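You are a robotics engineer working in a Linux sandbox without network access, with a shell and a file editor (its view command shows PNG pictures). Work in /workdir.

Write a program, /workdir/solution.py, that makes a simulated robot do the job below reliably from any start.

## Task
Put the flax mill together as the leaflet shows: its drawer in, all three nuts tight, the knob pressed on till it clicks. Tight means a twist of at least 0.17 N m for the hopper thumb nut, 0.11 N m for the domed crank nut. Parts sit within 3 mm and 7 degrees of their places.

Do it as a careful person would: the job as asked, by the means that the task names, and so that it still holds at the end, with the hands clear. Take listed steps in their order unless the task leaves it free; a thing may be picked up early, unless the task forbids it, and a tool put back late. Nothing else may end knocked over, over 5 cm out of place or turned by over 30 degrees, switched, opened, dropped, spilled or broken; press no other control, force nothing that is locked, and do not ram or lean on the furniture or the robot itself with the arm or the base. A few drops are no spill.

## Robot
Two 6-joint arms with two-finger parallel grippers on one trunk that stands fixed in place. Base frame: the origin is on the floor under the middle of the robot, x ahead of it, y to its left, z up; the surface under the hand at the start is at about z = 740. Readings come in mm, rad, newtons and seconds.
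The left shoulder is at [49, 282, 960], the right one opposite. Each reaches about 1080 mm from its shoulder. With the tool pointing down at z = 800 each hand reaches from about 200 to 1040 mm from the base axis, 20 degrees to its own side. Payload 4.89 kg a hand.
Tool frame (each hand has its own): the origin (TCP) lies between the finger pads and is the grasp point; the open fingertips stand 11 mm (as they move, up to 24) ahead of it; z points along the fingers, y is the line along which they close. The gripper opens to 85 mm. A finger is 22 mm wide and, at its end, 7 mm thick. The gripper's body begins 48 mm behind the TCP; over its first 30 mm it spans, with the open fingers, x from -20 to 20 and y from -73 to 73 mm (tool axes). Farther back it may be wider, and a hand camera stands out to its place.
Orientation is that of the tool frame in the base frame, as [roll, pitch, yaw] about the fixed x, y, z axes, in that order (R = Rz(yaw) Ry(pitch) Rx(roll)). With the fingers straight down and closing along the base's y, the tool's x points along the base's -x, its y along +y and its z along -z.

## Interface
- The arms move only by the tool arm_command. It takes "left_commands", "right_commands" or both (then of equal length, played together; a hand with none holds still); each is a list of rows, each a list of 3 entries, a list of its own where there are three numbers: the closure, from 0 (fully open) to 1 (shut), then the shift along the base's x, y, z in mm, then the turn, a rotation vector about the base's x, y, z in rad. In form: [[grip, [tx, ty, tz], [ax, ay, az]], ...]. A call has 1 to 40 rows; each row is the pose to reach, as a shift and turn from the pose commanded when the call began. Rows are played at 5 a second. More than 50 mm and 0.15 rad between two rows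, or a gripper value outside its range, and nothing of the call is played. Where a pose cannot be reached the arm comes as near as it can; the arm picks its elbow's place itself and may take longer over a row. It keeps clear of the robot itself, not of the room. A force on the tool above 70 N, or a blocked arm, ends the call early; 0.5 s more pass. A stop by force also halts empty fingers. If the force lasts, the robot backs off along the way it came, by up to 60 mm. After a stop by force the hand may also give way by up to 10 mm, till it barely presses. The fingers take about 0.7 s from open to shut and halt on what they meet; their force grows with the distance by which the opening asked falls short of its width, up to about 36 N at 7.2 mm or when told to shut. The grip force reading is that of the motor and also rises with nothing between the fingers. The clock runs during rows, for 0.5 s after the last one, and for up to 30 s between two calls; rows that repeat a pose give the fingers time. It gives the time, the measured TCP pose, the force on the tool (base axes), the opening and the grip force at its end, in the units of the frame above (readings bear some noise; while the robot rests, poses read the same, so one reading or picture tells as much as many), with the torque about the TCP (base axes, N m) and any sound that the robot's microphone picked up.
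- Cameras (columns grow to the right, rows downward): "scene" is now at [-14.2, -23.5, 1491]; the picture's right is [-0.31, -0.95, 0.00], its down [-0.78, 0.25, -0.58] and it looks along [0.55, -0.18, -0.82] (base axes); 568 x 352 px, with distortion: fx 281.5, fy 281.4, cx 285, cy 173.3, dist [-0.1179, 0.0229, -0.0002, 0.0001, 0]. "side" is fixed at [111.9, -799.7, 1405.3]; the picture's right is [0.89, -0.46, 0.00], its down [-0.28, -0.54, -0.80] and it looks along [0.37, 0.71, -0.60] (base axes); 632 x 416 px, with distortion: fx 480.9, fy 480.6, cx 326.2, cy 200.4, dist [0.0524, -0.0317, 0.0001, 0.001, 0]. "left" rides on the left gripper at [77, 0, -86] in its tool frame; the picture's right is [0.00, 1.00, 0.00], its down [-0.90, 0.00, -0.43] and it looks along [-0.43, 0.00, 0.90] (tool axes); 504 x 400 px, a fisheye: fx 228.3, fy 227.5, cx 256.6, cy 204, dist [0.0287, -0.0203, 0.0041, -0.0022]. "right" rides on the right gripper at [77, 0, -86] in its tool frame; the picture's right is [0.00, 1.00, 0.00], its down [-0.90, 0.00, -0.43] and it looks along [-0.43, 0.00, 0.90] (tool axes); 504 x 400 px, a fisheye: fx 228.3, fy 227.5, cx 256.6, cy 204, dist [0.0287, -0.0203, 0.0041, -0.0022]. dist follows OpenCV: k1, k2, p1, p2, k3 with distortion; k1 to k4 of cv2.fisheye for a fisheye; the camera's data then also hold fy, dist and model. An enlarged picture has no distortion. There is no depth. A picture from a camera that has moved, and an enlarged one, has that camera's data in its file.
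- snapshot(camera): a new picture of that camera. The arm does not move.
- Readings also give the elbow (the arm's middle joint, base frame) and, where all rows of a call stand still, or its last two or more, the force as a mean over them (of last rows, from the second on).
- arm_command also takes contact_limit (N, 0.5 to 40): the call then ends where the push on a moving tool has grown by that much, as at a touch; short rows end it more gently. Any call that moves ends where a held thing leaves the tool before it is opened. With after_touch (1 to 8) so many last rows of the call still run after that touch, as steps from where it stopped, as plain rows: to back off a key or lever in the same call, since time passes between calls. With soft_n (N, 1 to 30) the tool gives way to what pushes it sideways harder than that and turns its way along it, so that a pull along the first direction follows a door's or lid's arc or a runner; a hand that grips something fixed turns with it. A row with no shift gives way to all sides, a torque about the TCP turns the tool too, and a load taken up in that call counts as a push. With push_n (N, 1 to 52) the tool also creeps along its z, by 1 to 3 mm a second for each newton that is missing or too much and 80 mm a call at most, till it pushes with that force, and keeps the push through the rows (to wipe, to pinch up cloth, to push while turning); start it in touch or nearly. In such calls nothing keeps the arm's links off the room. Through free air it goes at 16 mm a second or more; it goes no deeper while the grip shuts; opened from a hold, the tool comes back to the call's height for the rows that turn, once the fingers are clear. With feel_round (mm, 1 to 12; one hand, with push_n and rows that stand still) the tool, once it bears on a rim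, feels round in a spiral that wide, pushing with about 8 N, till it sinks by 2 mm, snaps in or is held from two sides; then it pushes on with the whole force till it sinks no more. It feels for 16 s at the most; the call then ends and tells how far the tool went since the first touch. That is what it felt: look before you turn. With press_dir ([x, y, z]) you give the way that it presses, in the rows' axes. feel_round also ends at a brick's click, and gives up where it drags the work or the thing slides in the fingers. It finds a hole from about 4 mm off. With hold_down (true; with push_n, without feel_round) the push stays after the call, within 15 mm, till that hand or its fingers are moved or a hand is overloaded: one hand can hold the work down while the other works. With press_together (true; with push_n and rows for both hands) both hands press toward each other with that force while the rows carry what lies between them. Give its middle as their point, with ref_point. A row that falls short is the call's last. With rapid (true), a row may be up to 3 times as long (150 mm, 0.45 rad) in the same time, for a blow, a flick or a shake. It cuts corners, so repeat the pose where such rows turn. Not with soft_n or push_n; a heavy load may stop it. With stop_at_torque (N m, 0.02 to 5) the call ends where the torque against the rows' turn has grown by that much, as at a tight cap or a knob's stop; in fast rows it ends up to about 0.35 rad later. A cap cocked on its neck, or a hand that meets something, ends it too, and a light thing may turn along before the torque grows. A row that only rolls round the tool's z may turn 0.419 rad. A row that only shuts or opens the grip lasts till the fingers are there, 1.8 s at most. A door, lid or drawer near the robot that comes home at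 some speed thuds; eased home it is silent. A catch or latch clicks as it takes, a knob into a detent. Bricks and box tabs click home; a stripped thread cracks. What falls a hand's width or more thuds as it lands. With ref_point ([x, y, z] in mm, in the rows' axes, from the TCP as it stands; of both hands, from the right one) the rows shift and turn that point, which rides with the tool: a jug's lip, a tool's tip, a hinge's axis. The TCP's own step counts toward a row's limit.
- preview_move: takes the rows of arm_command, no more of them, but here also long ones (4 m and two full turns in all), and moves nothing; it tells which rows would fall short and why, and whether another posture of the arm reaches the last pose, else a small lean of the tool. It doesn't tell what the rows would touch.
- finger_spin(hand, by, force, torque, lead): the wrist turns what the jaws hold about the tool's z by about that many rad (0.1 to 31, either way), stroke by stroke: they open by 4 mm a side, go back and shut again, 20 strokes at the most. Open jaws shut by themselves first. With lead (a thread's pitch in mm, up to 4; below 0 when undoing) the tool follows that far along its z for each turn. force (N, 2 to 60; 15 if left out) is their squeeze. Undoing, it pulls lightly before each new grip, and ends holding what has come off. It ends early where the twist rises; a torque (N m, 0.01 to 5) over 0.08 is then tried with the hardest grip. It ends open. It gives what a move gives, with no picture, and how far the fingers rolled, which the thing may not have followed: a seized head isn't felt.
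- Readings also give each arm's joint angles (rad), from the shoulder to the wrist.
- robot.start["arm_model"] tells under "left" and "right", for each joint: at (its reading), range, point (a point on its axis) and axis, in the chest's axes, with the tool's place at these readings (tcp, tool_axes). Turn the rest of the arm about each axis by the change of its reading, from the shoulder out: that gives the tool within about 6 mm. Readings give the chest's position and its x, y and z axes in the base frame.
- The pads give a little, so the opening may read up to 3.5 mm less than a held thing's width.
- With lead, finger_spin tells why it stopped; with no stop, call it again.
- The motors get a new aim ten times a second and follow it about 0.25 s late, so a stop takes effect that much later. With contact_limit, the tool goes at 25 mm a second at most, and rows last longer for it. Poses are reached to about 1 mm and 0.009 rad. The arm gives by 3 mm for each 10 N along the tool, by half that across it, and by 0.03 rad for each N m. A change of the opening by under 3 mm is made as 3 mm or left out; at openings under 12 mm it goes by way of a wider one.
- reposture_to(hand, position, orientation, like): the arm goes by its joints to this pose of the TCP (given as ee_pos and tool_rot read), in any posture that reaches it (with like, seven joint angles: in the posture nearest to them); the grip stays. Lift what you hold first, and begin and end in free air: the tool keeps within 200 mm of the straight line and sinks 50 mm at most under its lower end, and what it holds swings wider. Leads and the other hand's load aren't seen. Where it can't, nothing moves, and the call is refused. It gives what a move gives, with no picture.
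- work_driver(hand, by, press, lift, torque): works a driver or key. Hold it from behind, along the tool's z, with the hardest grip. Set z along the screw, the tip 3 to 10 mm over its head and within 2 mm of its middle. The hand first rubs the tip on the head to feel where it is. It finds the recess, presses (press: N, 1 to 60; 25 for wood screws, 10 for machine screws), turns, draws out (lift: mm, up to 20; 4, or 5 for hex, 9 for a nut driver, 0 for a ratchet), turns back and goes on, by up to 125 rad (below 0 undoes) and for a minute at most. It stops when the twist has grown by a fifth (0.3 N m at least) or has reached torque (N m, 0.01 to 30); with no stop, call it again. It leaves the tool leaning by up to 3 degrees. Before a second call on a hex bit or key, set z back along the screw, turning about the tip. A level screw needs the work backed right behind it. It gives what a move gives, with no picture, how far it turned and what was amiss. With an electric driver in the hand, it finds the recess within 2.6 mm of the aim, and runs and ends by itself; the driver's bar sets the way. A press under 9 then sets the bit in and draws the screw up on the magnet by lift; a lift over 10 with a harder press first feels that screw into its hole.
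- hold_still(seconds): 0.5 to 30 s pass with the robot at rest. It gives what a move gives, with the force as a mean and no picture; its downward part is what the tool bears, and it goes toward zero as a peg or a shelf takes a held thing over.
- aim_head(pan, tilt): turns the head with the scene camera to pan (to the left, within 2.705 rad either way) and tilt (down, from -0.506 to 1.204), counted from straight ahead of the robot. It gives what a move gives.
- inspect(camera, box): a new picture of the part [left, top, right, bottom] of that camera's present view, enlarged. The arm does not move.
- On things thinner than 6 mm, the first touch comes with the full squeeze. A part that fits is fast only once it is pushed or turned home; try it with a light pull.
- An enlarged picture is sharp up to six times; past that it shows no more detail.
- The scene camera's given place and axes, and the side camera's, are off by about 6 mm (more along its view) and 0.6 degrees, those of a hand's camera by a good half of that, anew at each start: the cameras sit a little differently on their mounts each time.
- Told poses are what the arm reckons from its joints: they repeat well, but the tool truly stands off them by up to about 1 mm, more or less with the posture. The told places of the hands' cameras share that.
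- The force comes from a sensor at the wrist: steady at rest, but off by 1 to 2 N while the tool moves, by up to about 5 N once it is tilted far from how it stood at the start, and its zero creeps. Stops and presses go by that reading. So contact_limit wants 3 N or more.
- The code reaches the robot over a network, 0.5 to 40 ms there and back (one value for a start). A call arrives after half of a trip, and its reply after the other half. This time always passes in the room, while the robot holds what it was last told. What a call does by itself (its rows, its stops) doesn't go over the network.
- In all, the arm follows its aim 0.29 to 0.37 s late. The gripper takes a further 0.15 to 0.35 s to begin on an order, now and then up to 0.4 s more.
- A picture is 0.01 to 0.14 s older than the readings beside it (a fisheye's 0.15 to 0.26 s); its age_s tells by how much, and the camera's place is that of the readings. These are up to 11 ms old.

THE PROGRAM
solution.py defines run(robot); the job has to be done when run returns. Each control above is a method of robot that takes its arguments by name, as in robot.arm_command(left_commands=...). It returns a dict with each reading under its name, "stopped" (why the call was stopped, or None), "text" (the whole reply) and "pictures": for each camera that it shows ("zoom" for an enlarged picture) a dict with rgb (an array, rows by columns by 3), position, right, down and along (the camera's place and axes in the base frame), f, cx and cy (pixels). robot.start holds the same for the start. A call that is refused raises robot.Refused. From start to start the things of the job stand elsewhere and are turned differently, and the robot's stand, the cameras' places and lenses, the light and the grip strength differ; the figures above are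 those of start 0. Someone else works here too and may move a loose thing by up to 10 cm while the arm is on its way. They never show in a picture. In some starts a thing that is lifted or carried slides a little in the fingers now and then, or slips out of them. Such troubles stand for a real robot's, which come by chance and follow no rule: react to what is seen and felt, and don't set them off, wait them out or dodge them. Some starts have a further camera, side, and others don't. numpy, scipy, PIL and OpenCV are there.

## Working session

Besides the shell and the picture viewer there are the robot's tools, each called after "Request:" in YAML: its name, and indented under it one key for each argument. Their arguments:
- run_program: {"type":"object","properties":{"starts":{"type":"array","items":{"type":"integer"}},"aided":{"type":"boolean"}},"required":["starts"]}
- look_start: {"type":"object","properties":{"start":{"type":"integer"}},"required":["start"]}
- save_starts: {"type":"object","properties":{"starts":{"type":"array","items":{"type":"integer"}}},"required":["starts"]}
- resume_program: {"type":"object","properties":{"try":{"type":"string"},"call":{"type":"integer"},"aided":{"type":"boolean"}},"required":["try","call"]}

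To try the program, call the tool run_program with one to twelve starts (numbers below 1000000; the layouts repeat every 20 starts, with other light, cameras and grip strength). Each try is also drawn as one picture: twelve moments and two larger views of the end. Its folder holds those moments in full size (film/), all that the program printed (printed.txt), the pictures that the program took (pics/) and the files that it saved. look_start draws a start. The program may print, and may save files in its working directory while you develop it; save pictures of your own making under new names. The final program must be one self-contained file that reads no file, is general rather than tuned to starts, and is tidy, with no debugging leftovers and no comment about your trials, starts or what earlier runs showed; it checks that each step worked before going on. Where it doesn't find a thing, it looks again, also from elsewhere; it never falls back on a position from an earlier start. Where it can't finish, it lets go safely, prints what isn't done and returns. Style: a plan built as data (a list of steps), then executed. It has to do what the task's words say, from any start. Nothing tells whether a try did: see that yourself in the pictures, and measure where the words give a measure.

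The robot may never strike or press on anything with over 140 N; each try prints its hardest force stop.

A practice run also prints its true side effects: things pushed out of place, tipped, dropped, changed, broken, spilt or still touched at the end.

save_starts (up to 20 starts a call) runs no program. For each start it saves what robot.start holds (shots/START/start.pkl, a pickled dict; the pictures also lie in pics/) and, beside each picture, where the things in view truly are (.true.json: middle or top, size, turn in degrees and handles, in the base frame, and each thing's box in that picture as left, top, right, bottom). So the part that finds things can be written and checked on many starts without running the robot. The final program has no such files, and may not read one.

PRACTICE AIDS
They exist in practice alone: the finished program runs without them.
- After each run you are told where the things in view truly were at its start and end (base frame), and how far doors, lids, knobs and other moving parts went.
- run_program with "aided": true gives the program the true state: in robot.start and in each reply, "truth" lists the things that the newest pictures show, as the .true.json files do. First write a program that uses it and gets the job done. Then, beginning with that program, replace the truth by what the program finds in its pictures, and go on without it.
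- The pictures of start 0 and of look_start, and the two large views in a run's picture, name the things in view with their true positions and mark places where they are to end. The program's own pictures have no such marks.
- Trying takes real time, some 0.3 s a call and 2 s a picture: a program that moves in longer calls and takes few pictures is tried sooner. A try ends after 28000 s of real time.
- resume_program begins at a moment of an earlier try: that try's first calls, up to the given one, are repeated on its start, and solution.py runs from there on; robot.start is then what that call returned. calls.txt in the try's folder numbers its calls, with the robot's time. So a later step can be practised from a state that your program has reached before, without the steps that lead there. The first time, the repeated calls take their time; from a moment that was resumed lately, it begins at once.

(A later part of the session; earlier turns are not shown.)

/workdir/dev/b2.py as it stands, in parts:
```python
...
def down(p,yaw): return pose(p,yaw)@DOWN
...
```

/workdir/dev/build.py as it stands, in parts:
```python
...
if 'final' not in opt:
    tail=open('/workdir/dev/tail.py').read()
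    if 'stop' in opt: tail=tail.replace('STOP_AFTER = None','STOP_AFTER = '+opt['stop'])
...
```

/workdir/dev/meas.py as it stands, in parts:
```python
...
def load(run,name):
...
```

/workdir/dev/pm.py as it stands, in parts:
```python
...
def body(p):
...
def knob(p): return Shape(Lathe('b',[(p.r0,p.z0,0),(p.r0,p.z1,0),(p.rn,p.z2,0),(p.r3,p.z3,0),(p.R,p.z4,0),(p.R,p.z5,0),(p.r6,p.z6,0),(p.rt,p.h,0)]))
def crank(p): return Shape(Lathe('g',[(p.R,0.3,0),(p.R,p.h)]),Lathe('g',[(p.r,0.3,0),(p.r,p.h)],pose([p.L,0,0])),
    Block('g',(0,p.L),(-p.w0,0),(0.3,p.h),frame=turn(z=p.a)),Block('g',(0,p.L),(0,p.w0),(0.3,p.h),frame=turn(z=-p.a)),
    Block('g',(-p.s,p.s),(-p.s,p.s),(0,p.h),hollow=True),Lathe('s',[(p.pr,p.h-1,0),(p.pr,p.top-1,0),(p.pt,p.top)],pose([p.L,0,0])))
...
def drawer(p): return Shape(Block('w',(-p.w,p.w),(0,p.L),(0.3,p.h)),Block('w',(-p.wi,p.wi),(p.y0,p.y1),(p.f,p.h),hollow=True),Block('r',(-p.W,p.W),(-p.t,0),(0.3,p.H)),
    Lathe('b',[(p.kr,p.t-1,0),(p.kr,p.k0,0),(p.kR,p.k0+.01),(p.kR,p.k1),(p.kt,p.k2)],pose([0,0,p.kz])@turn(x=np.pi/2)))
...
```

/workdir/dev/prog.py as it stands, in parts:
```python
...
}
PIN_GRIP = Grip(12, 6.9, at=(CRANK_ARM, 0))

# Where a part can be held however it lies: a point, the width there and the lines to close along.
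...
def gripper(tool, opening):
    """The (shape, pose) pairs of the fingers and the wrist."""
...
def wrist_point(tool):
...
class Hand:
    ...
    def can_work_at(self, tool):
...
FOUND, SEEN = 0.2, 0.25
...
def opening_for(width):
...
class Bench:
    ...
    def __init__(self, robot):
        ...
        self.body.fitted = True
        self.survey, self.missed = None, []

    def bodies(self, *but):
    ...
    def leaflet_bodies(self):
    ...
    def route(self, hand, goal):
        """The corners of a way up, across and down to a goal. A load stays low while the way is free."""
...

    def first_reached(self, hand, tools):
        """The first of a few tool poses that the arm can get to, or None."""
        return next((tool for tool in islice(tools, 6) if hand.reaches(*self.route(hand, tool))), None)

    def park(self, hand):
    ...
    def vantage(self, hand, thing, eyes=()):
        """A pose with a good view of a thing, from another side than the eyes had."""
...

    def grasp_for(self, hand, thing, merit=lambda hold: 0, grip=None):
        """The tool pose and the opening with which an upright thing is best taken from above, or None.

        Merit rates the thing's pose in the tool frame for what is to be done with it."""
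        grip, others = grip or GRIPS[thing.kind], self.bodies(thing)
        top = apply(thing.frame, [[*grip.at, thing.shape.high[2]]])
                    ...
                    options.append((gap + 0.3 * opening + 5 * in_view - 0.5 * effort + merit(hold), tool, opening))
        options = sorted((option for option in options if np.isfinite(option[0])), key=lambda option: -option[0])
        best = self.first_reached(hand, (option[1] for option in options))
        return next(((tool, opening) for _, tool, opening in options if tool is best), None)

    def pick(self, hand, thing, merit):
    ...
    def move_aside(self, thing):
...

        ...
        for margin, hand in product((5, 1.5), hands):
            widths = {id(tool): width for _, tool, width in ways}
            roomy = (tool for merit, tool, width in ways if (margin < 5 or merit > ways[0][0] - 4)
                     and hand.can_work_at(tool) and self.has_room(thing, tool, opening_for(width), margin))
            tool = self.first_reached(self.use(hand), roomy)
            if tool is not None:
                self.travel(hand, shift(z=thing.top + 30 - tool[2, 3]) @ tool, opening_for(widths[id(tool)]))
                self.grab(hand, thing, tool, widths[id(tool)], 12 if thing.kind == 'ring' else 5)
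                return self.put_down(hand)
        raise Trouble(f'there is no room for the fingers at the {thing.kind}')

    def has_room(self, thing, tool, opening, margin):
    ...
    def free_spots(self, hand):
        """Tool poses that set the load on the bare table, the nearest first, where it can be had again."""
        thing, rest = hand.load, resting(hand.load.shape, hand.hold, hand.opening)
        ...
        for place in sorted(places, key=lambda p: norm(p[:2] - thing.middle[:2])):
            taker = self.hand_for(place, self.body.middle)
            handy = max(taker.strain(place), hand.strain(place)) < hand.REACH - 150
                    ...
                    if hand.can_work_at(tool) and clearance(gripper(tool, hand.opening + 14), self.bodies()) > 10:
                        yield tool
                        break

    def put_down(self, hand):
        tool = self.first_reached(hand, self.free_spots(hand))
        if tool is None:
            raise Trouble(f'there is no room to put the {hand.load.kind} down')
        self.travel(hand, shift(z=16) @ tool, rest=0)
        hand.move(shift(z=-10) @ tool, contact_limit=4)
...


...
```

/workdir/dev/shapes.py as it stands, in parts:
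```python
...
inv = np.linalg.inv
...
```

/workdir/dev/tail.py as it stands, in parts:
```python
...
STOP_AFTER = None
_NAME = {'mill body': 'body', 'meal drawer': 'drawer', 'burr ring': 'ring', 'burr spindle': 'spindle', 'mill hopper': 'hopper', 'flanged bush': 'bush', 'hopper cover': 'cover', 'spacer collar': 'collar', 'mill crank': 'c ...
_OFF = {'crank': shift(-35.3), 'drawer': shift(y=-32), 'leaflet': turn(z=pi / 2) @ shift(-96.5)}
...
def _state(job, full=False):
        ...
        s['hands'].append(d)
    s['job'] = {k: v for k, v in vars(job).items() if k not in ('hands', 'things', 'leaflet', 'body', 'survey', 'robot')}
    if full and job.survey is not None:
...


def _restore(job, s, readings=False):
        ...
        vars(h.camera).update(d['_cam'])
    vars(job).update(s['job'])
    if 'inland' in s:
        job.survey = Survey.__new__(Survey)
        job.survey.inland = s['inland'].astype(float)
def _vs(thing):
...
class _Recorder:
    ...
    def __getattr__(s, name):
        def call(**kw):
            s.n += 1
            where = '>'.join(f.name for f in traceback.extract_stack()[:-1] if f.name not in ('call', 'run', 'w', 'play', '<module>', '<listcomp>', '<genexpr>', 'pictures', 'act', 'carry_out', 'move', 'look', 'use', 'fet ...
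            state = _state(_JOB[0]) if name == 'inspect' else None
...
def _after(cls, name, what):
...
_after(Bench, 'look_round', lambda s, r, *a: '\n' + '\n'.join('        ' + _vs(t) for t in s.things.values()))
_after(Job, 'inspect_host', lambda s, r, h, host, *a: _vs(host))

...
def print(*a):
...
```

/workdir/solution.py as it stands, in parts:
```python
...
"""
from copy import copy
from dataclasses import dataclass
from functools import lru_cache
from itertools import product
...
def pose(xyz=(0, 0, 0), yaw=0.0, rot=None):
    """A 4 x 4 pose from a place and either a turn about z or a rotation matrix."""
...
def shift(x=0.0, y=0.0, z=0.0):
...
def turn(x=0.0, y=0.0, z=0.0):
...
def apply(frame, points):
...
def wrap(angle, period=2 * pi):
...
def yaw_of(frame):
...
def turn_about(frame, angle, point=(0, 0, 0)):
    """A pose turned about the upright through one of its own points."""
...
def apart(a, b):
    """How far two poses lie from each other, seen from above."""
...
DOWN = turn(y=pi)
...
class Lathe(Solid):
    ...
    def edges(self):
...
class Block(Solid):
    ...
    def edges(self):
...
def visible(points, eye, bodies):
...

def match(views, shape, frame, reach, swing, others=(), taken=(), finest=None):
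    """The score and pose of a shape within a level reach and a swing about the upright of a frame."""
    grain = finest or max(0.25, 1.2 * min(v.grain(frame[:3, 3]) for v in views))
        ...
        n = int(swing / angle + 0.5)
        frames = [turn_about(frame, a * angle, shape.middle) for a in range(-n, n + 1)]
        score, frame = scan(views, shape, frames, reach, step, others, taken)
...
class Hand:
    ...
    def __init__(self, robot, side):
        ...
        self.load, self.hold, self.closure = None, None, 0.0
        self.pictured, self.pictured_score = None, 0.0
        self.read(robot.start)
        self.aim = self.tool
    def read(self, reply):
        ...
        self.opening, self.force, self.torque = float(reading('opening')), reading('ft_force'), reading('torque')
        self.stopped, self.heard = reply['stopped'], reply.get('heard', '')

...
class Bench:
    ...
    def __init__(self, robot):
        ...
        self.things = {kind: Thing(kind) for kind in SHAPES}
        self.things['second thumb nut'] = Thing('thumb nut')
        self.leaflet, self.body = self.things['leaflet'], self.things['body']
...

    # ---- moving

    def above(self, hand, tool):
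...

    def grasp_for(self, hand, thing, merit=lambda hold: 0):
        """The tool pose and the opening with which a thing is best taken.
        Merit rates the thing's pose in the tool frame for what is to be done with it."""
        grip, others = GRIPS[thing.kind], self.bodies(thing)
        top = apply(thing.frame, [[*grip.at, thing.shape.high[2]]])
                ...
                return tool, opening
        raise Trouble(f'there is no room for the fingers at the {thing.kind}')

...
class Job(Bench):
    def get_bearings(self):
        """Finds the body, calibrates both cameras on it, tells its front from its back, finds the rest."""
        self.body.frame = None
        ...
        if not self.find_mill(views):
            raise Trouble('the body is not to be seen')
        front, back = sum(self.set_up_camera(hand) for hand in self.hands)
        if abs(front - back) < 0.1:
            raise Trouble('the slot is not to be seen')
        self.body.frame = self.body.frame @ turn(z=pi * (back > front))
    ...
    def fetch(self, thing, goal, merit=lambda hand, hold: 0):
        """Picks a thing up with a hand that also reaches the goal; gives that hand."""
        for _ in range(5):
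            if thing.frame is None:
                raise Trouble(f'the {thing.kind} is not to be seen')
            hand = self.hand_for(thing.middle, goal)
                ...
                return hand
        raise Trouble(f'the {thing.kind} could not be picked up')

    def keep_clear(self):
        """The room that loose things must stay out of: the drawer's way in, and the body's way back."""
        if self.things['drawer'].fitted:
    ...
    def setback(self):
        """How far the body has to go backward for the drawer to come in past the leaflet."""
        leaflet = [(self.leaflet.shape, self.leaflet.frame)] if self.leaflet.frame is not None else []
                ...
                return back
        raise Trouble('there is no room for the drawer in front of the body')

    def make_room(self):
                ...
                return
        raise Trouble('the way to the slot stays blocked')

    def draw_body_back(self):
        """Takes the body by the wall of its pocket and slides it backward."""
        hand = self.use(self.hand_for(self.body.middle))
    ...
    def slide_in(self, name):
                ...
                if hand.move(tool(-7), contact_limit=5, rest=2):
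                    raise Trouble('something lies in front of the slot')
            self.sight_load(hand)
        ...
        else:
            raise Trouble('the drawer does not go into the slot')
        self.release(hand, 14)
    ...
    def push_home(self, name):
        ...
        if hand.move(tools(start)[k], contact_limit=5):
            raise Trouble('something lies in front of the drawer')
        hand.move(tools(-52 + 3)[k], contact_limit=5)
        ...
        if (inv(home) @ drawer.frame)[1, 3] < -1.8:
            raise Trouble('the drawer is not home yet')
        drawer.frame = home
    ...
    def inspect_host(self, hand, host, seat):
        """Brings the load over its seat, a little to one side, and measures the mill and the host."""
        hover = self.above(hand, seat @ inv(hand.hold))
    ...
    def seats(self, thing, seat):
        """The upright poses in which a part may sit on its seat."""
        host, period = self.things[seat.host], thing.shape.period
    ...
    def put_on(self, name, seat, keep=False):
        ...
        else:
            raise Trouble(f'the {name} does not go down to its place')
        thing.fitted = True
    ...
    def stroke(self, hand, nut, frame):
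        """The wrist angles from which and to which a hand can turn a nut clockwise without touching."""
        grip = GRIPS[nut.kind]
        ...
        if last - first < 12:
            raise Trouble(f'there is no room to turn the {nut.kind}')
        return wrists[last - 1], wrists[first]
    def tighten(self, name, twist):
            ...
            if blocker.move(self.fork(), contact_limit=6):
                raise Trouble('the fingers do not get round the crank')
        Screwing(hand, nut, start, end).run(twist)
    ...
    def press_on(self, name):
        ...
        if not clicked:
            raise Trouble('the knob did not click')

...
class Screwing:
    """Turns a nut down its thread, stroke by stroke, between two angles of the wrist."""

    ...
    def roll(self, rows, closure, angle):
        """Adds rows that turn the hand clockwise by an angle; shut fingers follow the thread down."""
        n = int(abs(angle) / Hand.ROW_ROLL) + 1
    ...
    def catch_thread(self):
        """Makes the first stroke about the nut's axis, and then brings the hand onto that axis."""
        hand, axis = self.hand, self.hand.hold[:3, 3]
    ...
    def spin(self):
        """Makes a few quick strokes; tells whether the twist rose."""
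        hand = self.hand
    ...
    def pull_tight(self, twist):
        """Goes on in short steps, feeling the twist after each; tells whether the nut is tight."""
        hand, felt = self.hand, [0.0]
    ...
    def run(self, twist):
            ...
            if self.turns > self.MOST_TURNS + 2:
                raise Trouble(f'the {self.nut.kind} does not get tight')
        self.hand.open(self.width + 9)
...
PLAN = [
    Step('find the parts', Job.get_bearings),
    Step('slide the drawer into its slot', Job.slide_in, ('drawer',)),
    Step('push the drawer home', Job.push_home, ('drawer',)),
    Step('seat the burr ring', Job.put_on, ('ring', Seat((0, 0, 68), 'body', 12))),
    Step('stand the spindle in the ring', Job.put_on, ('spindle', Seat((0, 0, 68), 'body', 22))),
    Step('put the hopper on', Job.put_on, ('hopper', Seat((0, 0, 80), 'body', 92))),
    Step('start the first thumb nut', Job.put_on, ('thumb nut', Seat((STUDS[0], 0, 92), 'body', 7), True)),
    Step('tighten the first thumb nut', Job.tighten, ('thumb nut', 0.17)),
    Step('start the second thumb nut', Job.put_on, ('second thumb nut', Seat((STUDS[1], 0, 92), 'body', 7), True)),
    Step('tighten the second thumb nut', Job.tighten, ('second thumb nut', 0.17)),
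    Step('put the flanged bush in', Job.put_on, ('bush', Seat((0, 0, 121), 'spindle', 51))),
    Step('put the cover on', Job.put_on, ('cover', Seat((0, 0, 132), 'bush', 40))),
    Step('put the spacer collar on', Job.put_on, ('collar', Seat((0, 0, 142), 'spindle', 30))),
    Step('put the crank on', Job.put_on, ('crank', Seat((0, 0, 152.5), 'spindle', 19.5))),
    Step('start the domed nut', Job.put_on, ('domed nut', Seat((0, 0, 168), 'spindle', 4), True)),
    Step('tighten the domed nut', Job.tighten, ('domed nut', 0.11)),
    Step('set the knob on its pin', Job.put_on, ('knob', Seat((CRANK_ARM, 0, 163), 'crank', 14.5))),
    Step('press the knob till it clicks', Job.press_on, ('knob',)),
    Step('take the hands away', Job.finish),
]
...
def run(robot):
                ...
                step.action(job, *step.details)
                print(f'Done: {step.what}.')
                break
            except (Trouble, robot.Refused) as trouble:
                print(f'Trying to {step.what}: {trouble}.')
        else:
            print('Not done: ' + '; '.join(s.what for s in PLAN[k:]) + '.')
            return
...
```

```bash
cd /workdir && cat > src/f_job.py <<'E'


# ---------------------------------------------------------------- the assembly

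@dataclass(frozen=True)
class Seat:
    """Where a part goes: its place in the body's frame, the part that takes it, how far above that
    place it may first touch, and the twists that may help it in. A kept part stays in the fingers."""
    place: tuple
    host: str
    lead: float
    twists: tuple = ()
    kept: bool = False


# How far a fitted part may stand turned, and its play along and about its own axes.
HOST_PLAY = {
    'spindle': (0.8, (0.3, 0.3, 0, 0.015, 0.015, 0.1)),
    'bush': (0, (1, 1, 0, 0, 0, 0)),
    'crank': (0.35, (0.4, 0.4, 0.3, 0.02, 0.02, 0.1)),
}
MOUTH = shift(y=-144, z=12.8)
HOME = shift(y=-52, z=12)
CRANK_HEIGHT, KNOB_ON_CRANK = 152.5, (CRANK_ARM, 0, 9.7)
# The crank is loose on its square: how far it hangs down when bare, under its nut, and once pressed.
DROOP_BARE, DROOP_HELD, DROOP_PRESSED = 0.22, 0.06, 0.13


class Job(Bench):

    def __init__(self, robot):
        super().__init__(robot)
        self.drawer, self.crank, self.knob = (self.things[name] for name in ('drawer', 'crank', 'knob'))
        self.turner = None

    def get_bearings(self):
        """Finds the body, calibrates both cameras on it, tells its front from its back, finds the rest."""
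        self.body.frame = None
        views = self.overlook() + self.overlook(660, 150)
        if not self.find_mill(views):
            raise Trouble('the body is not to be seen')
        front, back = sum(self.set_up_camera(hand) for hand in self.hands)
        if abs(front - back) < 0.1:
            raise Trouble('the slot is not to be seen')
        self.body.frame = self.body.frame @ turn(z=pi * (back > front))
        self.look_round(views)

    def taker(self, thing, *places):
        return self.turner if self.turner and thing.kind == 'domed nut' else self.hand_for(*places)

    def fetch(self, thing, goal, merit):
        """Picks a thing up with a hand that also reaches the goal; gives that hand."""
        for _ in range(8):
            if thing.frame is None:
                raise Trouble(f'the {thing.kind} is not to be seen')
            hand = self.taker(thing, thing.middle, goal)
            if thing.fallen or max(hand.strain(thing.middle), hand.strain(goal)) > hand.REACH:
                self.move_aside(thing)
            elif self.pick(self.use(hand), thing, lambda hold: merit(hand, hold)):
                return hand
        raise Trouble(f'the {thing.kind} could not be picked up')

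    def nearest_hand(self, thing):
        return self.use(min(self.hands, key=lambda hand: apart(hand.tool, thing.frame)))

    def take_hold(self, thing):
        """Has a hand hold the body or a part that is on it; gives that hand."""
        for hand in self.hands:
            if hand.load is thing:
                return hand
        hand = self.use(self.taker(thing, thing.middle))
        grasp = self.grasp_for(hand, thing)
        if not grasp:
            raise Trouble(f'there is no room for the fingers at the {thing.kind}')
        tool, opening = grasp
        offside = inv(thing.frame) @ tool
        self.travel(hand, self.above(hand, tool) @ shift(-35), opening)
        self.sight_mill(hand)
        hand.move(self.above(hand, thing.frame @ offside), shift(z=25) @ thing.frame @ offside)
        self.grab(hand, thing, thing.frame @ offside)
        return hand

    # ---- the drawer

    def setback(self):
        """How far the body has to go backward for the drawer to come in past the leaflet."""
        for back in range(0, 181, 5):
            frame = self.body.frame @ shift(y=back)
            past_leaflet = clearance([(LANE, frame)], self.leaflet_bodies()) > (12 if back else 5)
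            if past_leaflet and apply(frame, [0, -133, 0])[0] > 240:
                return back
        raise Trouble('there is no room for the drawer in front of the body')

    def keep_clear(self):
        """The room that loose things must stay out of: the drawer's way in, and the body's way back."""
        if self.drawer.fitted:
            return []
        back = self.setback()
        frames = [self.body.frame @ shift(y=y) for y in np.linspace(0, back, 3)]
        return [(LANE, frames[-1])] + [(self.body.shape, frame) for frame in frames if back]

    def make_room(self):
        for _ in range(20):
            room = self.keep_clear()
            in_the_way = [t for t in self.loose() if t.frame is not None
                          and clearance([(t.shape, t.frame)], room[t is self.drawer:]) < 6]
            if in_the_way:
                self.move_aside(max(in_the_way, key=lambda t: t.top))
            elif self.setback():
                self.draw_body_back()
            else:
                return
        raise Trouble('the way to the slot stays blocked')

    def draw_body_back(self):
        """Takes the body by the wall of its pocket and slides it backward."""
        hand = self.take_hold(self.body)
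        hand.move(self.body.frame @ shift(y=self.setback()) @ inv(hand.hold), contact_limit=25)
        self.release(hand, 8)
        hand.move(self.above(hand, hand.aim), rest=2)
        self.sight_mill(hand)

    def drawer_out(self):
        """How far the drawer stands out of its home."""
        return -(inv(self.body.frame @ HOME) @ self.drawer.frame)[1, 3]

    def start_drawer(self):
        def merit(hand, hold):
            tool = self.body.frame @ shift(y=-4) @ MOUTH @ inv(hold)
            fits = hand.can_work_at(tool) and clearance(gripper(tool, 70), self.bodies(self.drawer)) > 4
            return 6 * (hold[0, 1] < 0) if fits else -np.inf

        def before_slot(x, y, z):
            return self.body.frame @ shift(x, y, z) @ MOUTH @ inv(hand.hold)

        self.make_room()
        hand = self.fetch(self.drawer, (self.body.frame @ MOUTH)[:3, 3], merit)
        self.inspect_host(hand, self.body, self.body.frame @ shift(y=-4) @ MOUTH)
        hand.move(before_slot(0, -5, 95), before_slot(0, -5, 45))
        if hand.move(before_slot(0, -7, 0), contact_limit=5, rest=2):
            raise Trouble('something lies in front of the slot')
        for x, z in ((0, 0), (0, 1.2), (0, -1), (1.2, 0), (-1.2, 0), (0, 2.4)):
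            self.sight_load(hand)
            hand.move(before_slot(x, -3, z), before_slot(x, 56, z), contact_limit=6)
            if self.drawer_out() < 47:
                self.release(hand, 14)
                self.drawer.frame, self.drawer.fitted = self.body.frame @ shift(y=-self.drawer_out()) @ HOME, True
                return
            hand.move(before_slot(x, -7, z), rest=2)
        raise Trouble('the drawer does not go into the slot')

    def push_drawer_home(self):
        """Pushes on the drawer's brass pull with shut fingers."""
        def pusher(out, yaw):
            return self.body.frame @ HOME @ pose([0, -out - 39, 12 + fingertip(0)], yaw) @ DOWN

        def merit(yaw):
            tool = pusher(start, yaw)
            return 9 * hand.can_turn_to(tool) + clearance(gripper(tool, 0), self.bodies(), 5) + yaw / 6

        hand, start = self.nearest_hand(self.drawer), self.drawer_out() + 7
        yaw = max((-pi / 2, pi / 2), key=merit)
        self.travel(hand, self.above(hand, pusher(start, yaw)), rest=0)
        hand.open(0)
        hand.move(shift(z=25) @ pusher(start, yaw))
        if hand.move(pusher(start, yaw), contact_limit=5):
            raise Trouble('something lies in front of the drawer')
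        hand.move(pusher(-3, yaw), contact_limit=5)
        out = max((inv(self.body.frame) @ (pusher(0, yaw) - hand.tool))[1, 3], 0)
        self.drawer.frame = self.body.frame @ shift(y=-out) @ HOME
        hand.move(pusher(out + 5, yaw), self.above(hand, pusher(out + 28, yaw)), rest=2)
        hand.open(60)
        view = self.sight_mill(hand)
        self.drawer.frame = match([view], self.drawer.shape, self.drawer.frame, 6, 0, self.bodies(self.drawer))[1]
        if self.drawer_out() > 1.8:
            raise Trouble('the drawer is not home yet')
        self.drawer.frame = self.body.frame @ HOME

    # ---- parts that go on from above

    def inspect_host(self, hand, host, seat):
        """Brings the load over its seat, a little to one side, and measures the mill and the host."""
        def outlook(offset):
            tool = hover @ shift(*offset)
            own, eye = hand.bodies(tool), (tool @ LENS)[:3, 3]
            if clearance(own, self.bodies()) < 8 or not hand.can_turn_to(tool):
                return -1
            points = apply(host.frame, host.shape.edges(apply(inv(host.frame), eye))[0][:, 0])
            seen = visible(points, eye, [own[0], own[2], *self.bodies()])
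            return (seen * (1 + 3 * (points[:, 2] > host.top - 12))).sum() * (1 - norm(offset) / 400)

        hover = self.above(hand, seat @ inv(hand.hold))
        offsets = [(-35, 0), (-35, 45), (-35, -45), (0, 60), (0, -60), (-80, 0), (30, 0), (0, 0)]
        self.travel(hand, hover @ shift(*max(offsets, key=outlook)))
        view, shape = self.sight_mill(hand), host.shape
        if host is self.body:
            self.mill_is_at(refine([view], shape, host.frame, (1, 1, 0, 0, 0, 0.02), FINE, self.bodies(host)))
        else:
            swing, play = HOST_PLAY[host.kind]
            view = hand.look(apply(host.frame, [*shape.middle[:2], shape.high[2] - 10]), shape.radius + 10)
            frame = match([view], shape, host.frame, 1.5, swing, self.bodies(host), pivot=(0, 0, 0))[1]
            host.frame = refine([view], shape, frame, play, FINE, self.bodies(host))

    def seats(self, thing, seat):
        """The upright poses in which a part may sit on its seat."""
        host, period = self.things[seat.host], thing.shape.period
        place = apply(self.body.frame, seat.place)
        if thing is self.knob:
            place = apply(host.frame, [CRANK_ARM, 0, host.shape.high[2]]) - [0, 0, seat.lead]
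        elif host is not self.body:
            place[:2] = apply(host.frame, [0, 0, host.shape.high[2]])[:2]
        if thing is self.crank:
            return [pose(place, self.crank_bearing() + wrap(yaw_of(host.frame) - self.crank_bearing(), pi / 2))]
        first = self.crank_bearing() if thing.kind == 'spindle' else yaw_of(self.body.frame)
        return [pose(place, first + yaw) for yaw in np.arange(0, 2 * pi - 0.01, period or pi / 12)]

    def put_on(self, name, seat):
        def rating(hand, hold, frame):
            tool = frame @ inv(hold)
            if not hand.can_turn_to(tool):
                return -np.inf
            gap = clearance(gripper(tool, GRIPS[thing.kind].width + 10), self.bodies(thing, host), 6)
            return gap - 0.5 * abs(hand.wrist(tool) - (hand.wrist(hand.tool) if hand.load else 0))

        def merit(hand, hold):
            return max(rating(hand, hold, frame) for frame in self.seats(thing, seat)) if thing.shape.period else 0

        thing, host = self.things[name], self.things[seat.host]
        first = self.seats(thing, seat)[0]
        if thing.fallen and self.is_seated(self.use(self.hand_for(first[:3, 3])), thing, first):
            return
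        hand = self.fetch(thing, first[:3, 3], merit)
        if thing.kind.endswith('nut'):
            start = self.stroke(hand, thing, first)[0] - 0.15
            goal = min(self.seats(thing, seat), key=lambda frame: abs(hand.wrist(frame @ inv(hand.hold)) - start))
        else:
            goal = max(self.seats(thing, seat), key=lambda frame: rating(hand, hand.hold, frame))
        for _ in range(3):
            self.inspect_host(hand, host, goal)
            goal = min(self.seats(thing, seat), key=lambda frame: abs(wrap(yaw_of(frame) - yaw_of(goal))))
            if self.lower(hand, goal, seat):
                thing.fitted = True
                return seat.kept or self.leave(hand, goal)
        raise Trouble(f'the {name} does not go down to its place')

    def lower(self, hand, goal, seat):
        """Lowers the load onto its seat, feeling for it if need be; tells whether it got all the way down."""
        def tool(z, yaw=0.0):
            return shift(z=z) @ goal @ turn(z=yaw) @ inv(hand.hold)

        def height():
            return (hand.load.frame - goal)[2, 3]

        hand.move(tool(max(height() - 2, seat.lead + 9)), tool(seat.lead + 9), rest=2)
        self.sight_load(hand)
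        hand.move(tool(seat.lead + 3), tool(-3), contact_limit=5)
        for yaw in seat.twists:
            if height() > 2:
                hand.move(shift(z=2) @ hand.aim, tool(height() + 2, yaw))
                hand.move(tool(-3, yaw), contact_limit=5)
        if height() > 2:
            hand.move(hand.aim, rest=2, push_n=6, feel_round=3)
            hand.rise(-height() - 3, contact_limit=5)
        return height() < 2

    def leave(self, hand, frame):
        """Lets go of a part that is on its seat, and makes sure that it stays there."""
        thing = hand.load
        self.release(hand)
        if not self.is_seated(hand, thing, frame):
            raise Trouble(f'the {thing.kind} is not to be seen in its place')

    def is_seated(self, hand, thing, frame):
        """Looks for a part in a pose on the mill, from two sides if need be; notes it as fitted if it is there."""
        elsewhere, eyes = None if thing.fitted else thing.frame, []
        thing.frame = self.crank_pose(yaw_of(frame), DROOP_BARE) if thing is self.crank else frame
        for _ in range(2):
            self.travel(hand, self.vantage(hand, thing, eyes))
            view = hand.look(thing.middle, max(thing.shape.radius, thing.shape.high[2] * 0.35) + 10)
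            thing.fitted = match([view], thing.shape, thing.frame, 2.5, 0.05, self.bodies(thing))[0] > FOUND
            thing.fallen = not thing.fitted
            if thing.fitted:
                return True
            eyes.append(view.eye)
        thing.frame = elsewhere
        return False

    # ---- nuts

    def crank_bearing(self):
        """Where the crank is to point: at the hand that will hold it while the other turns the domed nut."""
        def bearing(turner):
            x, y = self.other(turner).base - self.body.middle[:2]
            return np.arctan2(y, x)

        def strain(turner):
            nut = self.things['domed nut']
            to_nut = 0 if nut.frame is None else min(turner.strain(nut.middle), turner.REACH)
            return max(self.other(turner).strain(wrist_point(self.fork(bearing(turner)))),
                       turner.strain(self.body.middle), to_nut)

        self.turner = self.turner or min(self.hands, key=strain)
        return bearing(self.turner)

    def crank_pose(self, yaw, droop):
        hub = pose(apply(self.body.frame, [0, 0, CRANK_HEIGHT]), yaw)
        return hub @ shift(11.5) @ turn(y=droop) @ shift(-11.5)

    def fork(self, yaw):
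        """The tool pose at which open fingers stand on both sides of the end of a crank at a bearing."""
        return self.crank_pose(yaw, 0) @ pose([66, 0, -6.5], pi) @ DOWN @ turn(y=-0.68) @ shift(z=-23)

    def stroke(self, hand, nut, frame):
        """The wrist angles from which and to which a hand can turn a nut clockwise without touching."""
        grip = GRIPS[nut.kind]
        tool = shift(*frame[:3, 3]) @ shift(z=-Screwing.DEPTH) @ grip.tools()[0]
        if nut.kind == 'domed nut':
            others = gripper(self.fork(yaw_of(self.crank.frame)), 36) + self.bodies(*self.fitted())
        else:
            others = self.bodies(nut, self.body)
        wrists = np.arange(-hand.WRIST_RANGE + 0.1, hand.WRIST_RANGE - 0.05, 0.06)
        free = [clearance(gripper(turn_about(tool, w - hand.wrist(tool)), grip.width + 8), others, 4) > 1.5
                for w in wrists]
        bounds = np.flatnonzero(np.diff(np.r_[0, free, 0])).reshape(-1, 2)
        first, last = max(bounds, key=lambda b: b[1] - b[0], default=(0, 0))
        if last - first < 12:
            raise Trouble(f'there is no room to turn the {nut.kind}')
        return wrists[last - 1], wrists[first]

    def tighten(self, name, twist):
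        nut = self.things[name]
        hand = self.take_hold(nut)
        Screwing(hand, nut, *self.stroke(hand, nut, nut.frame)).run(twist)

    def tighten_on_crank(self, name, twist):
        """Tightens a nut on the spindle while the other hand keeps the crank from going round."""
        blocker, fork = self.other(self.take_hold(self.things[name])), self.fork(yaw_of(self.crank.frame))
        self.travel(blocker, fork @ shift(z=-70), 36, rest=0)
        try:
            if blocker.move(fork, contact_limit=6):
                raise Trouble('the fingers do not get round the crank')
            self.tighten(name, twist)
        finally:
            blocker.move(fork @ shift(z=-70), contact_limit=15)
        self.crank.frame = self.crank_pose(yaw_of(self.crank.frame), DROOP_HELD)

    # ---- the knob

    def crank_is_at(self, yaw, droop):
        """Notes the crank's pose, with the knob on its pin."""
        self.crank.frame = self.crank_pose(yaw, droop)
        self.knob.frame = self.crank.frame @ pose(KNOB_ON_CRANK, yaw_of(self.knob.frame) - yaw)

    def lead_crank(self, *droops):
        """Leads the crank by its knob till it lies along the body, and then through some droops."""
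        hand, rows = self.take_hold(self.knob), []
        x, y, _ = apply(inv(self.body.frame), self.knob.frame[:3, 3])
        bearings = np.linspace(np.arctan2(y, x), 0, int(abs(np.arctan2(y, x)) / 0.12) + 2)
        for bearing, droop in [(b, droops[0]) for b in bearings] + [(0, d) for d in droops]:
            self.crank_is_at(yaw_of(self.body.frame) + bearing, droop)
            rows.append((hand.closure, self.knob.frame @ inv(hand.hold)))
        stopped = hand.play(rows, contact_limit=10)
        x, y, _ = apply(inv(self.body.frame), self.knob.frame[:3, 3])
        self.release(hand)
        self.crank_is_at(yaw_of(self.body.frame) + np.arctan2(y, x), droops[-1])
        if stopped:
            raise Trouble('the crank does not follow')

    def press_knob(self):
        """Presses on the knob with shut fingers, a little more each time, till it is heard to click."""
        def clicked():
            return any(sound in hand.heard for hand in self.hands for sound in ('snap', 'click'))

        hand = self.nearest_hand(self.knob)
        top = apply(self.knob.frame, [0, 0, self.knob.shape.high[2]])
        tool = pose(top + [0, 0, fingertip(0)], yaw_of(hand.tool)) @ DOWN
        self.travel(hand, shift(z=16) @ tool, rest=0)
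        hand.open(0)
        hand.move(shift(z=-20) @ tool, contact_limit=3)
        for _ in range(25):
            if not clicked() and hand.force[2] < 34:
                hand.rise(-1.5, contact_limit=30)
        self.crank_is_at(yaw_of(self.crank.frame), DROOP_PRESSED)
        hand.move(shift(z=16) @ tool)
        if not clicked():
            raise Trouble('the knob did not click')

    # ---- ending and beginning again

    def finish(self):
        hand = self.nearest_hand(self.knob)
        hand.move(self.above(hand, hand.aim), rest=2)
        self.sight_mill(hand)
        self.park(hand)

    def let_go(self):
        """Opens fingers that are shut on the mill, lifts both hands, and puts down what they carry."""
        for hand in self.hands:
            clamped = hand.opening > 3 and hand.closure > closure_for(hand.opening - 3)
            if hand.load.fitted if hand.load else clamped:
                self.release(hand)
            hand.move(self.above(hand, hand.aim), contact_limit=30)
        for hand in self.hands:
            if hand.load:
                hand.load.fallen = True
                self.put_down(self.use(hand))

    def start_afresh(self, thoroughly):
        """Frees the hands and looks where everything is now."""
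        self.let_go()
        if thoroughly:
            for thing in self.loose():
                thing.frame = None
        if self.body.frame is not None:
            self.look_round()

    def withdraw(self):
        for action in (self.let_go, *(partial(self.park, hand) for hand in self.hands)):
            with suppress(Trouble, self.refusal):
                action()


class Screwing:
    """Turns a nut down its thread, stroke by stroke, between two angles of the wrist."""

    PITCH, DEPTH, MOST_TURNS, GIVE = 1.0, 6.0, 10, 0.1

    def __init__(self, hand, nut, start, end):
        self.hand, self.nut, self.start, self.end = hand, nut, start, end
        self.width = GRIPS[nut.kind].width
        self.shut, self.open = closure_for(self.width - 8), closure_for(self.width + 7.5)
        self.turns = 0.0

    def left(self, tool):
        return self.hand.wrist(tool) - self.end

    def roll(self, rows, closure, angle):
        """Adds rows that turn the hand clockwise by an angle; shut fingers follow the thread down."""
        n = int(abs(angle) / Hand.ROW_ROLL) + 1
        turns = angle / (2 * pi) * (closure != self.open)
        sink = turns * self.PITCH * ((self.nut.frame - rows[-1][1] @ self.hand.hold)[2, 3] < self.DEPTH)
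        for _ in range(n):
            rows.append((closure, rows[-1][1] @ shift(z=sink / n) @ turn(z=angle / n)))
        self.turns += turns

    def regrip(self, rows):
        rows.append((self.open, rows[-1][1]))
        self.roll(rows, self.open, self.hand.wrist(rows[-1][1]) - self.start)
        rows.append((self.shut, rows[-1][1]))

    def catch_thread(self):
        """Makes the first stroke about the nut's axis, and then brings the hand onto that axis."""
        hand, axis = self.hand, self.hand.hold[:3, 3]
        hand.move(shift(z=-0.3) @ turn_about(hand.aim, -np.clip(self.left(hand.aim), 0, 2), axis), stop_at_torque=0.12)
        hand.open(self.width + 7.5)
        hand.move(shift(*(apply(hand.aim, axis) - hand.aim[:3, 3])[:2]) @ hand.aim)

    def spin(self):
        """Makes a few quick strokes; tells whether the twist rose."""
        hand = self.hand
        rows = [(self.open, shift(*np.clip(self.GIVE * hand.force[:2], -1, 1)) @ hand.aim)]
        while len(rows) + 2 * (self.start - self.end) / Hand.ROW_ROLL + 4 < Hand.ROWS or len(rows) == 1:
            self.regrip(rows)
            self.roll(rows, self.shut, self.left(rows[-1][1]))
        return hand.play(rows, stop_at_torque=0.11)

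    def pull_tight(self, twist):
        """Goes on in short steps, feeling the twist after each; tells whether the nut is tight."""
        hand, felt = self.hand, [0.0]
        while len(felt) < (30 if max(felt) > 0.1 else 9):
            rows = [(1.0, hand.aim)]
            if len(felt) == 1 or self.left(hand.aim) < 0.1:
                self.regrip(rows)
                del rows[0]
            self.roll(rows, 1.0, 0.05 if felt[-1] > twist - 0.08 else 0.1)
            hand.play(rows)
            felt.append(hand.torque[2])
            if sum(f > twist + 0.05 for f in felt) == 2:
                return True
        return False

    def run(self, twist):
        self.catch_thread()
        while not ((self.spin() or self.turns > self.MOST_TURNS) and self.pull_tight(twist)):
            if self.turns > self.MOST_TURNS + 2 or 'crack' in self.hand.heard:
                raise Trouble(f'the {self.nut.kind} does not get tight')
        self.hand.open(self.width + 9)
        self.nut.frame = shift(z=-self.DEPTH) @ self.nut.frame


# ---------------------------------------------------------------- the plan

@dataclass(frozen=True)
class Step:
    what: str
    action: object
    details: tuple = ()


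PLAN = [
    Step('find the parts', Job.get_bearings),
    Step('start the drawer in its slot', Job.start_drawer),
    Step('push the drawer home', Job.push_drawer_home),
    Step('seat the burr ring', Job.put_on, ('ring', Seat((0, 0, 68), 'body', 12, twists=(0.07, -0.07)))),
    Step('stand the spindle in the ring', Job.put_on, ('spindle', Seat((0, 0, 68), 'body', 22))),
    Step('put the hopper on', Job.put_on, ('hopper', Seat((0, 0, 80), 'body', 92))),
    Step('start the first thumb nut', Job.put_on, ('thumb nut', Seat((STUDS[0], 0, 92), 'body', 7, kept=True))),
    Step('tighten the first thumb nut', Job.tighten, ('thumb nut', 0.17)),
    Step('start the second thumb nut', Job.put_on, ('second thumb nut', Seat((STUDS[1], 0, 92), 'body', 7, kept=True))),
    Step('tighten the second thumb nut', Job.tighten, ('second thumb nut', 0.17)),
    Step('put the flanged bush in', Job.put_on, ('bush', Seat((0, 0, 121), 'spindle', 51))),
    Step('put the cover on', Job.put_on, ('cover', Seat((0, 0, 132), 'bush', 40))),
    Step('put the spacer collar on', Job.put_on, ('collar', Seat((0, 0, 142), 'spindle', 30))),
    Step('put the crank on', Job.put_on,
         ('crank', Seat((0, 0, CRANK_HEIGHT), 'spindle', 19.5, twists=(0.25, -0.25, 0.5, -0.5)))),
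    Step('start the domed nut', Job.put_on, ('domed nut', Seat((0, 0, 168), 'spindle', 4, kept=True))),
    Step('tighten the domed nut', Job.tighten_on_crank, ('domed nut', 0.11)),
    Step('set the knob on its pin', Job.put_on, ('knob', Seat((CRANK_ARM, 0, 163), 'crank', 14.5, kept=True))),
    Step('swing the crank to where the leaflet shows it', Job.lead_crank, (DROOP_HELD,)),
    Step('press the knob till it clicks', Job.press_knob),
    Step('lift the crank level again', Job.lead_crank, (0.0, DROOP_HELD)),
    Step('take the hands away', Job.finish),
]
ATTEMPTS = 5


def run(robot):
    job = Job(robot)
    for k, step in enumerate(PLAN):
        for attempt in range(ATTEMPTS):
            try:
                if attempt:
                    job.start_afresh(thoroughly=attempt > 2)
                step.action(job, *step.details)
                print(f'Done: {step.what}.')
                break
            except (Trouble, robot.Refused) as trouble:
                print(f'Trying to {step.what}: {trouble}.')
        else:
            job.withdraw()
            print('Not done: ' + '; '.join(s.what for s in PLAN[k:]) + '.')
            return
E
python3 - <<'E'
import re
def sub(f,a,b,n=1):
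    s=open(f).read(); assert s.count(a)>=1,(f,a); open(f,'w').write(s.replace(a,b) if n==0 else s.replace(a,b,n))
A,B,C,D,Eb=[f'/workdir/src/{x}.py' for x in ('a_geometry','b_parts','c_vision','d_hand','e_bench')]
sub(A,'from copy import copy\n','from contextlib import suppress\nfrom copy import copy\n')
sub(A,'import lru_cache','import lru_cache, partial')
sub(B,"PIN_GRIP = Grip(12, 6.9, at=(CRANK_ARM, 0))\n","")
sub(C,'taken=(), finest=None):\n    """The score and pose of a shape within a level reach and a swing about the upright of a frame."""','taken=(), finest=None, pivot=None):\n    """The score and pose of a shape within a level reach of a frame, and a swing about its middle or a pivot."""')
sub(C,'turn_about(frame, a * angle, shape.middle) for','turn_about(frame, a * angle, pivot or shape.middle) for')
sub(D,"self.pictured, self.pictured_score = None, 0.0\n","self.pictured, self.pictured_score, self.heard = None, 0.0, ''\n")
sub(D,"self.stopped, self.heard = reply['stopped'], reply.get('heard', '')","self.stopped = reply['stopped']\n        self.heard += str(reply.get('heard') or '')")
sub(Eb,"        self.survey, self.missed = None, []\n","        self.survey, self.missed, self.refusal = None, [], robot.Refused\n")
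sub(Eb,"    # ---- moving\n","    def taker(self, thing, *places):\n        \"\"\"The hand that is to handle a thing at some places.\"\"\"\n        return self.hand_for(*places)\n\n    # ---- moving\n")
sub(Eb,"taker = self.hand_for(place, self.body.middle)","taker = self.taker(thing, place, self.body.middle)")
sub(Eb,'''    def first_reached(self, hand, tools):
        """The first of a few tool poses that the arm can get to, or None."""
        return next((tool for tool in islice(tools, 6) if hand.reaches(*self.route(hand, tool))), None)
''','''    def first_reached(self, hand, options):
        """The first of a few options, each led by a tool pose, that the arm can get to, or None."""
        return next((option for option in islice(options, 6) if hand.reaches(*self.route(hand, option[0]))), None)
''')
sub(Eb,'''        options = sorted((option for option in options if np.isfinite(option[0])), key=lambda option: -option[0])
        best = self.first_reached(hand, (option[1] for option in options))
        return next(((tool, opening) for _, tool, opening in options if tool is best), None)
''','''        options.sort(key=lambda option: -option[0])
        return self.first_reached(hand, (option[1:] for option in options if np.isfinite(option[0])))
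''')
sub(Eb,"def grasp_for(self, hand, thing, merit=lambda hold: 0, grip=None):","def grasp_for(self, hand, thing, merit=lambda hold: 0):")
sub(Eb,"grip, others = grip or GRIPS[thing.kind], self.bodies(thing)","grip, others = GRIPS[thing.kind], self.bodies(thing)")
sub(Eb,'''            widths = {id(tool): width for _, tool, width in ways}
            roomy = (tool for merit, tool, width in ways if (margin < 5 or merit > ways[0][0] - 4)
                     and hand.can_work_at(tool) and self.has_room(thing, tool, opening_for(width), margin))
            tool = self.first_reached(self.use(hand), roomy)
            if tool is not None:
                self.travel(hand, shift(z=thing.top + 30 - tool[2, 3]) @ tool, opening_for(widths[id(tool)]))
                self.grab(hand, thing, tool, widths[id(tool)], 12 if thing.kind == 'ring' else 5)
                return self.put_down(hand)
''','''            roomy = ((tool, width) for merit, tool, width in ways if (margin < 5 or merit > ways[0][0] - 4)
                     and hand.can_work_at(tool) and self.has_room(thing, tool, opening_for(width), margin))
            way = self.first_reached(self.use(hand), roomy)
            if way:
                tool, width = way
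                self.travel(hand, shift(z=thing.top + 30 - tool[2, 3]) @ tool, opening_for(width))
                self.grab(hand, thing, tool, width, 12 if thing.kind == 'ring' else 5)
                return self.put_down(hand)
''')
sub(Eb,"                        yield tool\n","                        yield tool, place\n")
sub(Eb,'''        tool = self.first_reached(hand, self.free_spots(hand))
        if tool is None:
            raise Trouble(f'there is no room to put the {hand.load.kind} down')
''','''        spot = self.first_reached(hand, self.free_spots(hand))
        if not spot:
            raise Trouble(f'there is no room to put the {hand.load.kind} down')
        tool = spot[0]
''')
sub(Eb,'"""Tool poses that set the load on the bare table, the nearest first, where it can be had again."""','"""Tool poses and places for the load on the bare table, the nearest first, where it can be had again."""')
T='/workdir/dev/tail.py'
sub(T,"'survey', 'robot')}","'survey', 'robot', 'refusal', 'drawer', 'crank', 'knob', 'turner')}\n    s['turner'] = job.turner and job.turner.side")
sub(T,"    vars(job).update(s['job'])\n","    vars(job).update(s['job'])\n    job.turner = next((h for h in job.hands if h.side == s.get('turner')), None)\n")
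sub(T,"'slide_in',","'start_drawer',")
sub(T,"_after(Job, 'inspect_host'","_after(Bench, 'examine', lambda s, r, t: '%s %s' % ([round(f[0], 2) for f in r], _vs(t)))\n_after(Job, 'is_seated', lambda s, r, h, t, *a: '%s %s' % (r, _vs(t)))\n_after(Job, 'inspect_host'")
E
cat > dev/x_fast.py <<'E'

def _quick(self, name, twist):
    hand = next(h for h in self.hands if h.load)
    self.release(hand)
def _quick_run(self, twist):
    self.hand.open(self.width + 9)
Screwing.run = _quick_run
E
python3 -m pyflakes --version; python3 dev/build.py && python3 -c "
import ast,sys
src=open('/workdir/solution.py').read()
exec(compile(src,'s','exec'))
print(len(PLAN))"; rm -f log.txt
```

```text
python3.13: No module named pyflakes
Traceback (most recent call last):
  File "<string>", line 5, in <module>
    print(len(PLAN))
    ~~~~~^^^^^^^^^^^
  File "s", line 2098, in print
IndexError: list index out of range
```

Request:
run_program:
  starts: [5,7]
  aided: true

```text
start 5: the program ran to its end; ended at 1118 s after 539 calls; force stops 0; side effects: none; picture: runs/024_start5/film.png
truly, at the start (base frame, mm): mill body middle [323.0, -27.0, 789.0], turned 155.0 degrees; burr ring middle [247.0, 317.0, 751.0], turned -12.0 degrees; burr spindle middle [406.0, 326.0, 792.0], turned 88.0 degrees; mill hopper middle [501.0, 284.0, 766.0], turned 87.0 degrees; flanged bush middle [242.0, -311.0, 751.0], turned 17.0 degrees; hopper cover middle [390.0, -228.0, 744.0], turned -29.0 degrees; spacer collar middle [453.0, 80.0, 745.0], turned 9.0 degrees; mill crank middle [473.0, -32.0, 752.0], turned 61.0 degrees; meal drawer middle [282.0, 169.0, 761.0], turned -171.0 degrees; hopper thumb nut middle [289.0, -271.0, 747.0], turned 104.0 degrees; hopper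 thumb nut middle [550.0, -196.0, 747.0], turned -49.0 degrees; domed crank nut middle [550.0, -72.0, 749.0], turned -52.0 degrees; crank knob middle [455.0, -139.0, 756.0], turned 135.0 degrees; leaflet middle [723.0, 121.0, 873.0], turned -99.0 degrees
truly, at the end (base frame, mm): mill body middle [323.0, -28.0, 789.0], turned 155.0 degrees; burr ring middle [323.0, -27.0, 819.0], turned 157.0 degrees; burr spindle middle [323.0, -28.0, 860.0], turned 32.0 degrees; mill hopper middle [324.0, -29.0, 846.0], turned -24.0 degrees; flanged bush middle [323.0, -28.0, 871.0], turned 143.0 degrees; hopper cover middle [324.0, -28.0, 876.0], turned 6.0 degrees; spacer collar middle [323.0, -28.0, 887.0], turned -14.0 degrees; mill crank middle [303.0, 4.0, 900.0], turned 122.0 degrees; meal drawer middle [332.0, -10.0, 773.0], turned 155.0 degrees; hopper thumb nut middle [263.0, -1.0, 833.0], turned 87.0 degrees; hopper thumb nut middle [383.0, -56.0, 833.0], turned -79.0 degrees; domed crank nut middle [550.0, -72.0, 749.0], turned -52.0 degrees; crank knob middle [455.0, -139.0, 756.0], turned 135.0 degrees
#210 Trying to put the flanged bush in: the bush is not where it was.
#348 Trying to put the crank on: the crank is not to be seen in its place.
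#395 Trying to put the crank on: the crank is not to be seen.
#442 Trying to put the crank on: the crank is not to be seen.
#489 Trying to put the crank on: the crank is not to be seen.
#536 Trying to put the crank on: the crank is not to be seen.
#539 Not done: put the crank on; start the domed nut; tighten the domed nut; set the knob on its pin; swing the crank to where the leaflet shows it; press the knob till it clicks; lift the crank level again; take the hands away.
last step 13 calls 539 clock 1118.3 MB 317

start 7: the program ran to its end; ended at 1029 s after 481 calls; force stops 0; side effects: none; picture: runs/024_start7/film.png
truly, at the start (base frame, mm): mill body middle [514.0, -50.0, 789.0], turned 95.0 degrees; burr ring middle [260.0, 188.0, 751.0], turned 162.0 degrees; burr spindle middle [369.0, 39.0, 792.0], turned -159.0 degrees; mill hopper middle [425.0, 181.0, 766.0], turned -99.0 degrees; flanged bush middle [363.0, -255.0, 751.0], turned -13.0 degrees; hopper cover middle [451.0, -302.0, 744.0], turned 7.0 degrees; spacer collar middle [254.0, -192.0, 745.0], turned 88.0 degrees; mill crank middle [548.0, 210.0, 752.0], turned -48.0 degrees; meal drawer middle [273.0, 366.0, 761.0], turned -175.0 degrees; hopper thumb nut middle [371.0, -151.0, 747.0], turned -29.0 degrees; hopper thumb nut middle [520.0, 137.0, 747.0], turned -15.0 degrees; domed crank nut middle [477.0, -176.0, 749.0], turned 35.0 degrees; crank knob middle [344.0, -17.0, 756.0], turned -156.0 degrees; leaflet middle [743.0, 64.0, 873.0], turned -91.0 degrees
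truly, at the end (base frame, mm): mill body middle [478.0, -55.0, 789.0], turned 94.0 degrees; burr ring middle [479.0, -55.0, 819.0], turned 95.0 degrees; burr spindle middle [479.0, -55.0, 861.0], turned -177.0 degrees; mill hopper middle [479.0, -55.0, 846.0], turned -86.0 degrees; flanged bush middle [479.0, -55.0, 871.0], turned 6.0 degrees; hopper cover middle [478.0, -55.0, 876.0], turned 25.0 degrees; spacer collar middle [479.0, -55.0, 887.0], turned 96.0 degrees; mill crank middle [476.0, -17.0, 902.0], turned 94.0 degrees; meal drawer middle [498.0, -54.0, 773.0], turned 94.0 degrees; hopper thumb nut middle [483.0, -121.0, 833.0], turned -146.0 degrees; hopper thumb nut middle [474.0, 11.0, 833.0], turned -65.0 degrees; domed crank nut middle [479.0, -54.0, 912.0], turned 87.0 degrees; crank knob middle [473.0, 20.0, 910.0], turned -164.0 degrees
#68 Trying to start the drawer in its slot: something lies in front of the slot.
last step 20 calls 481 clock 1029.4 MB 269
```

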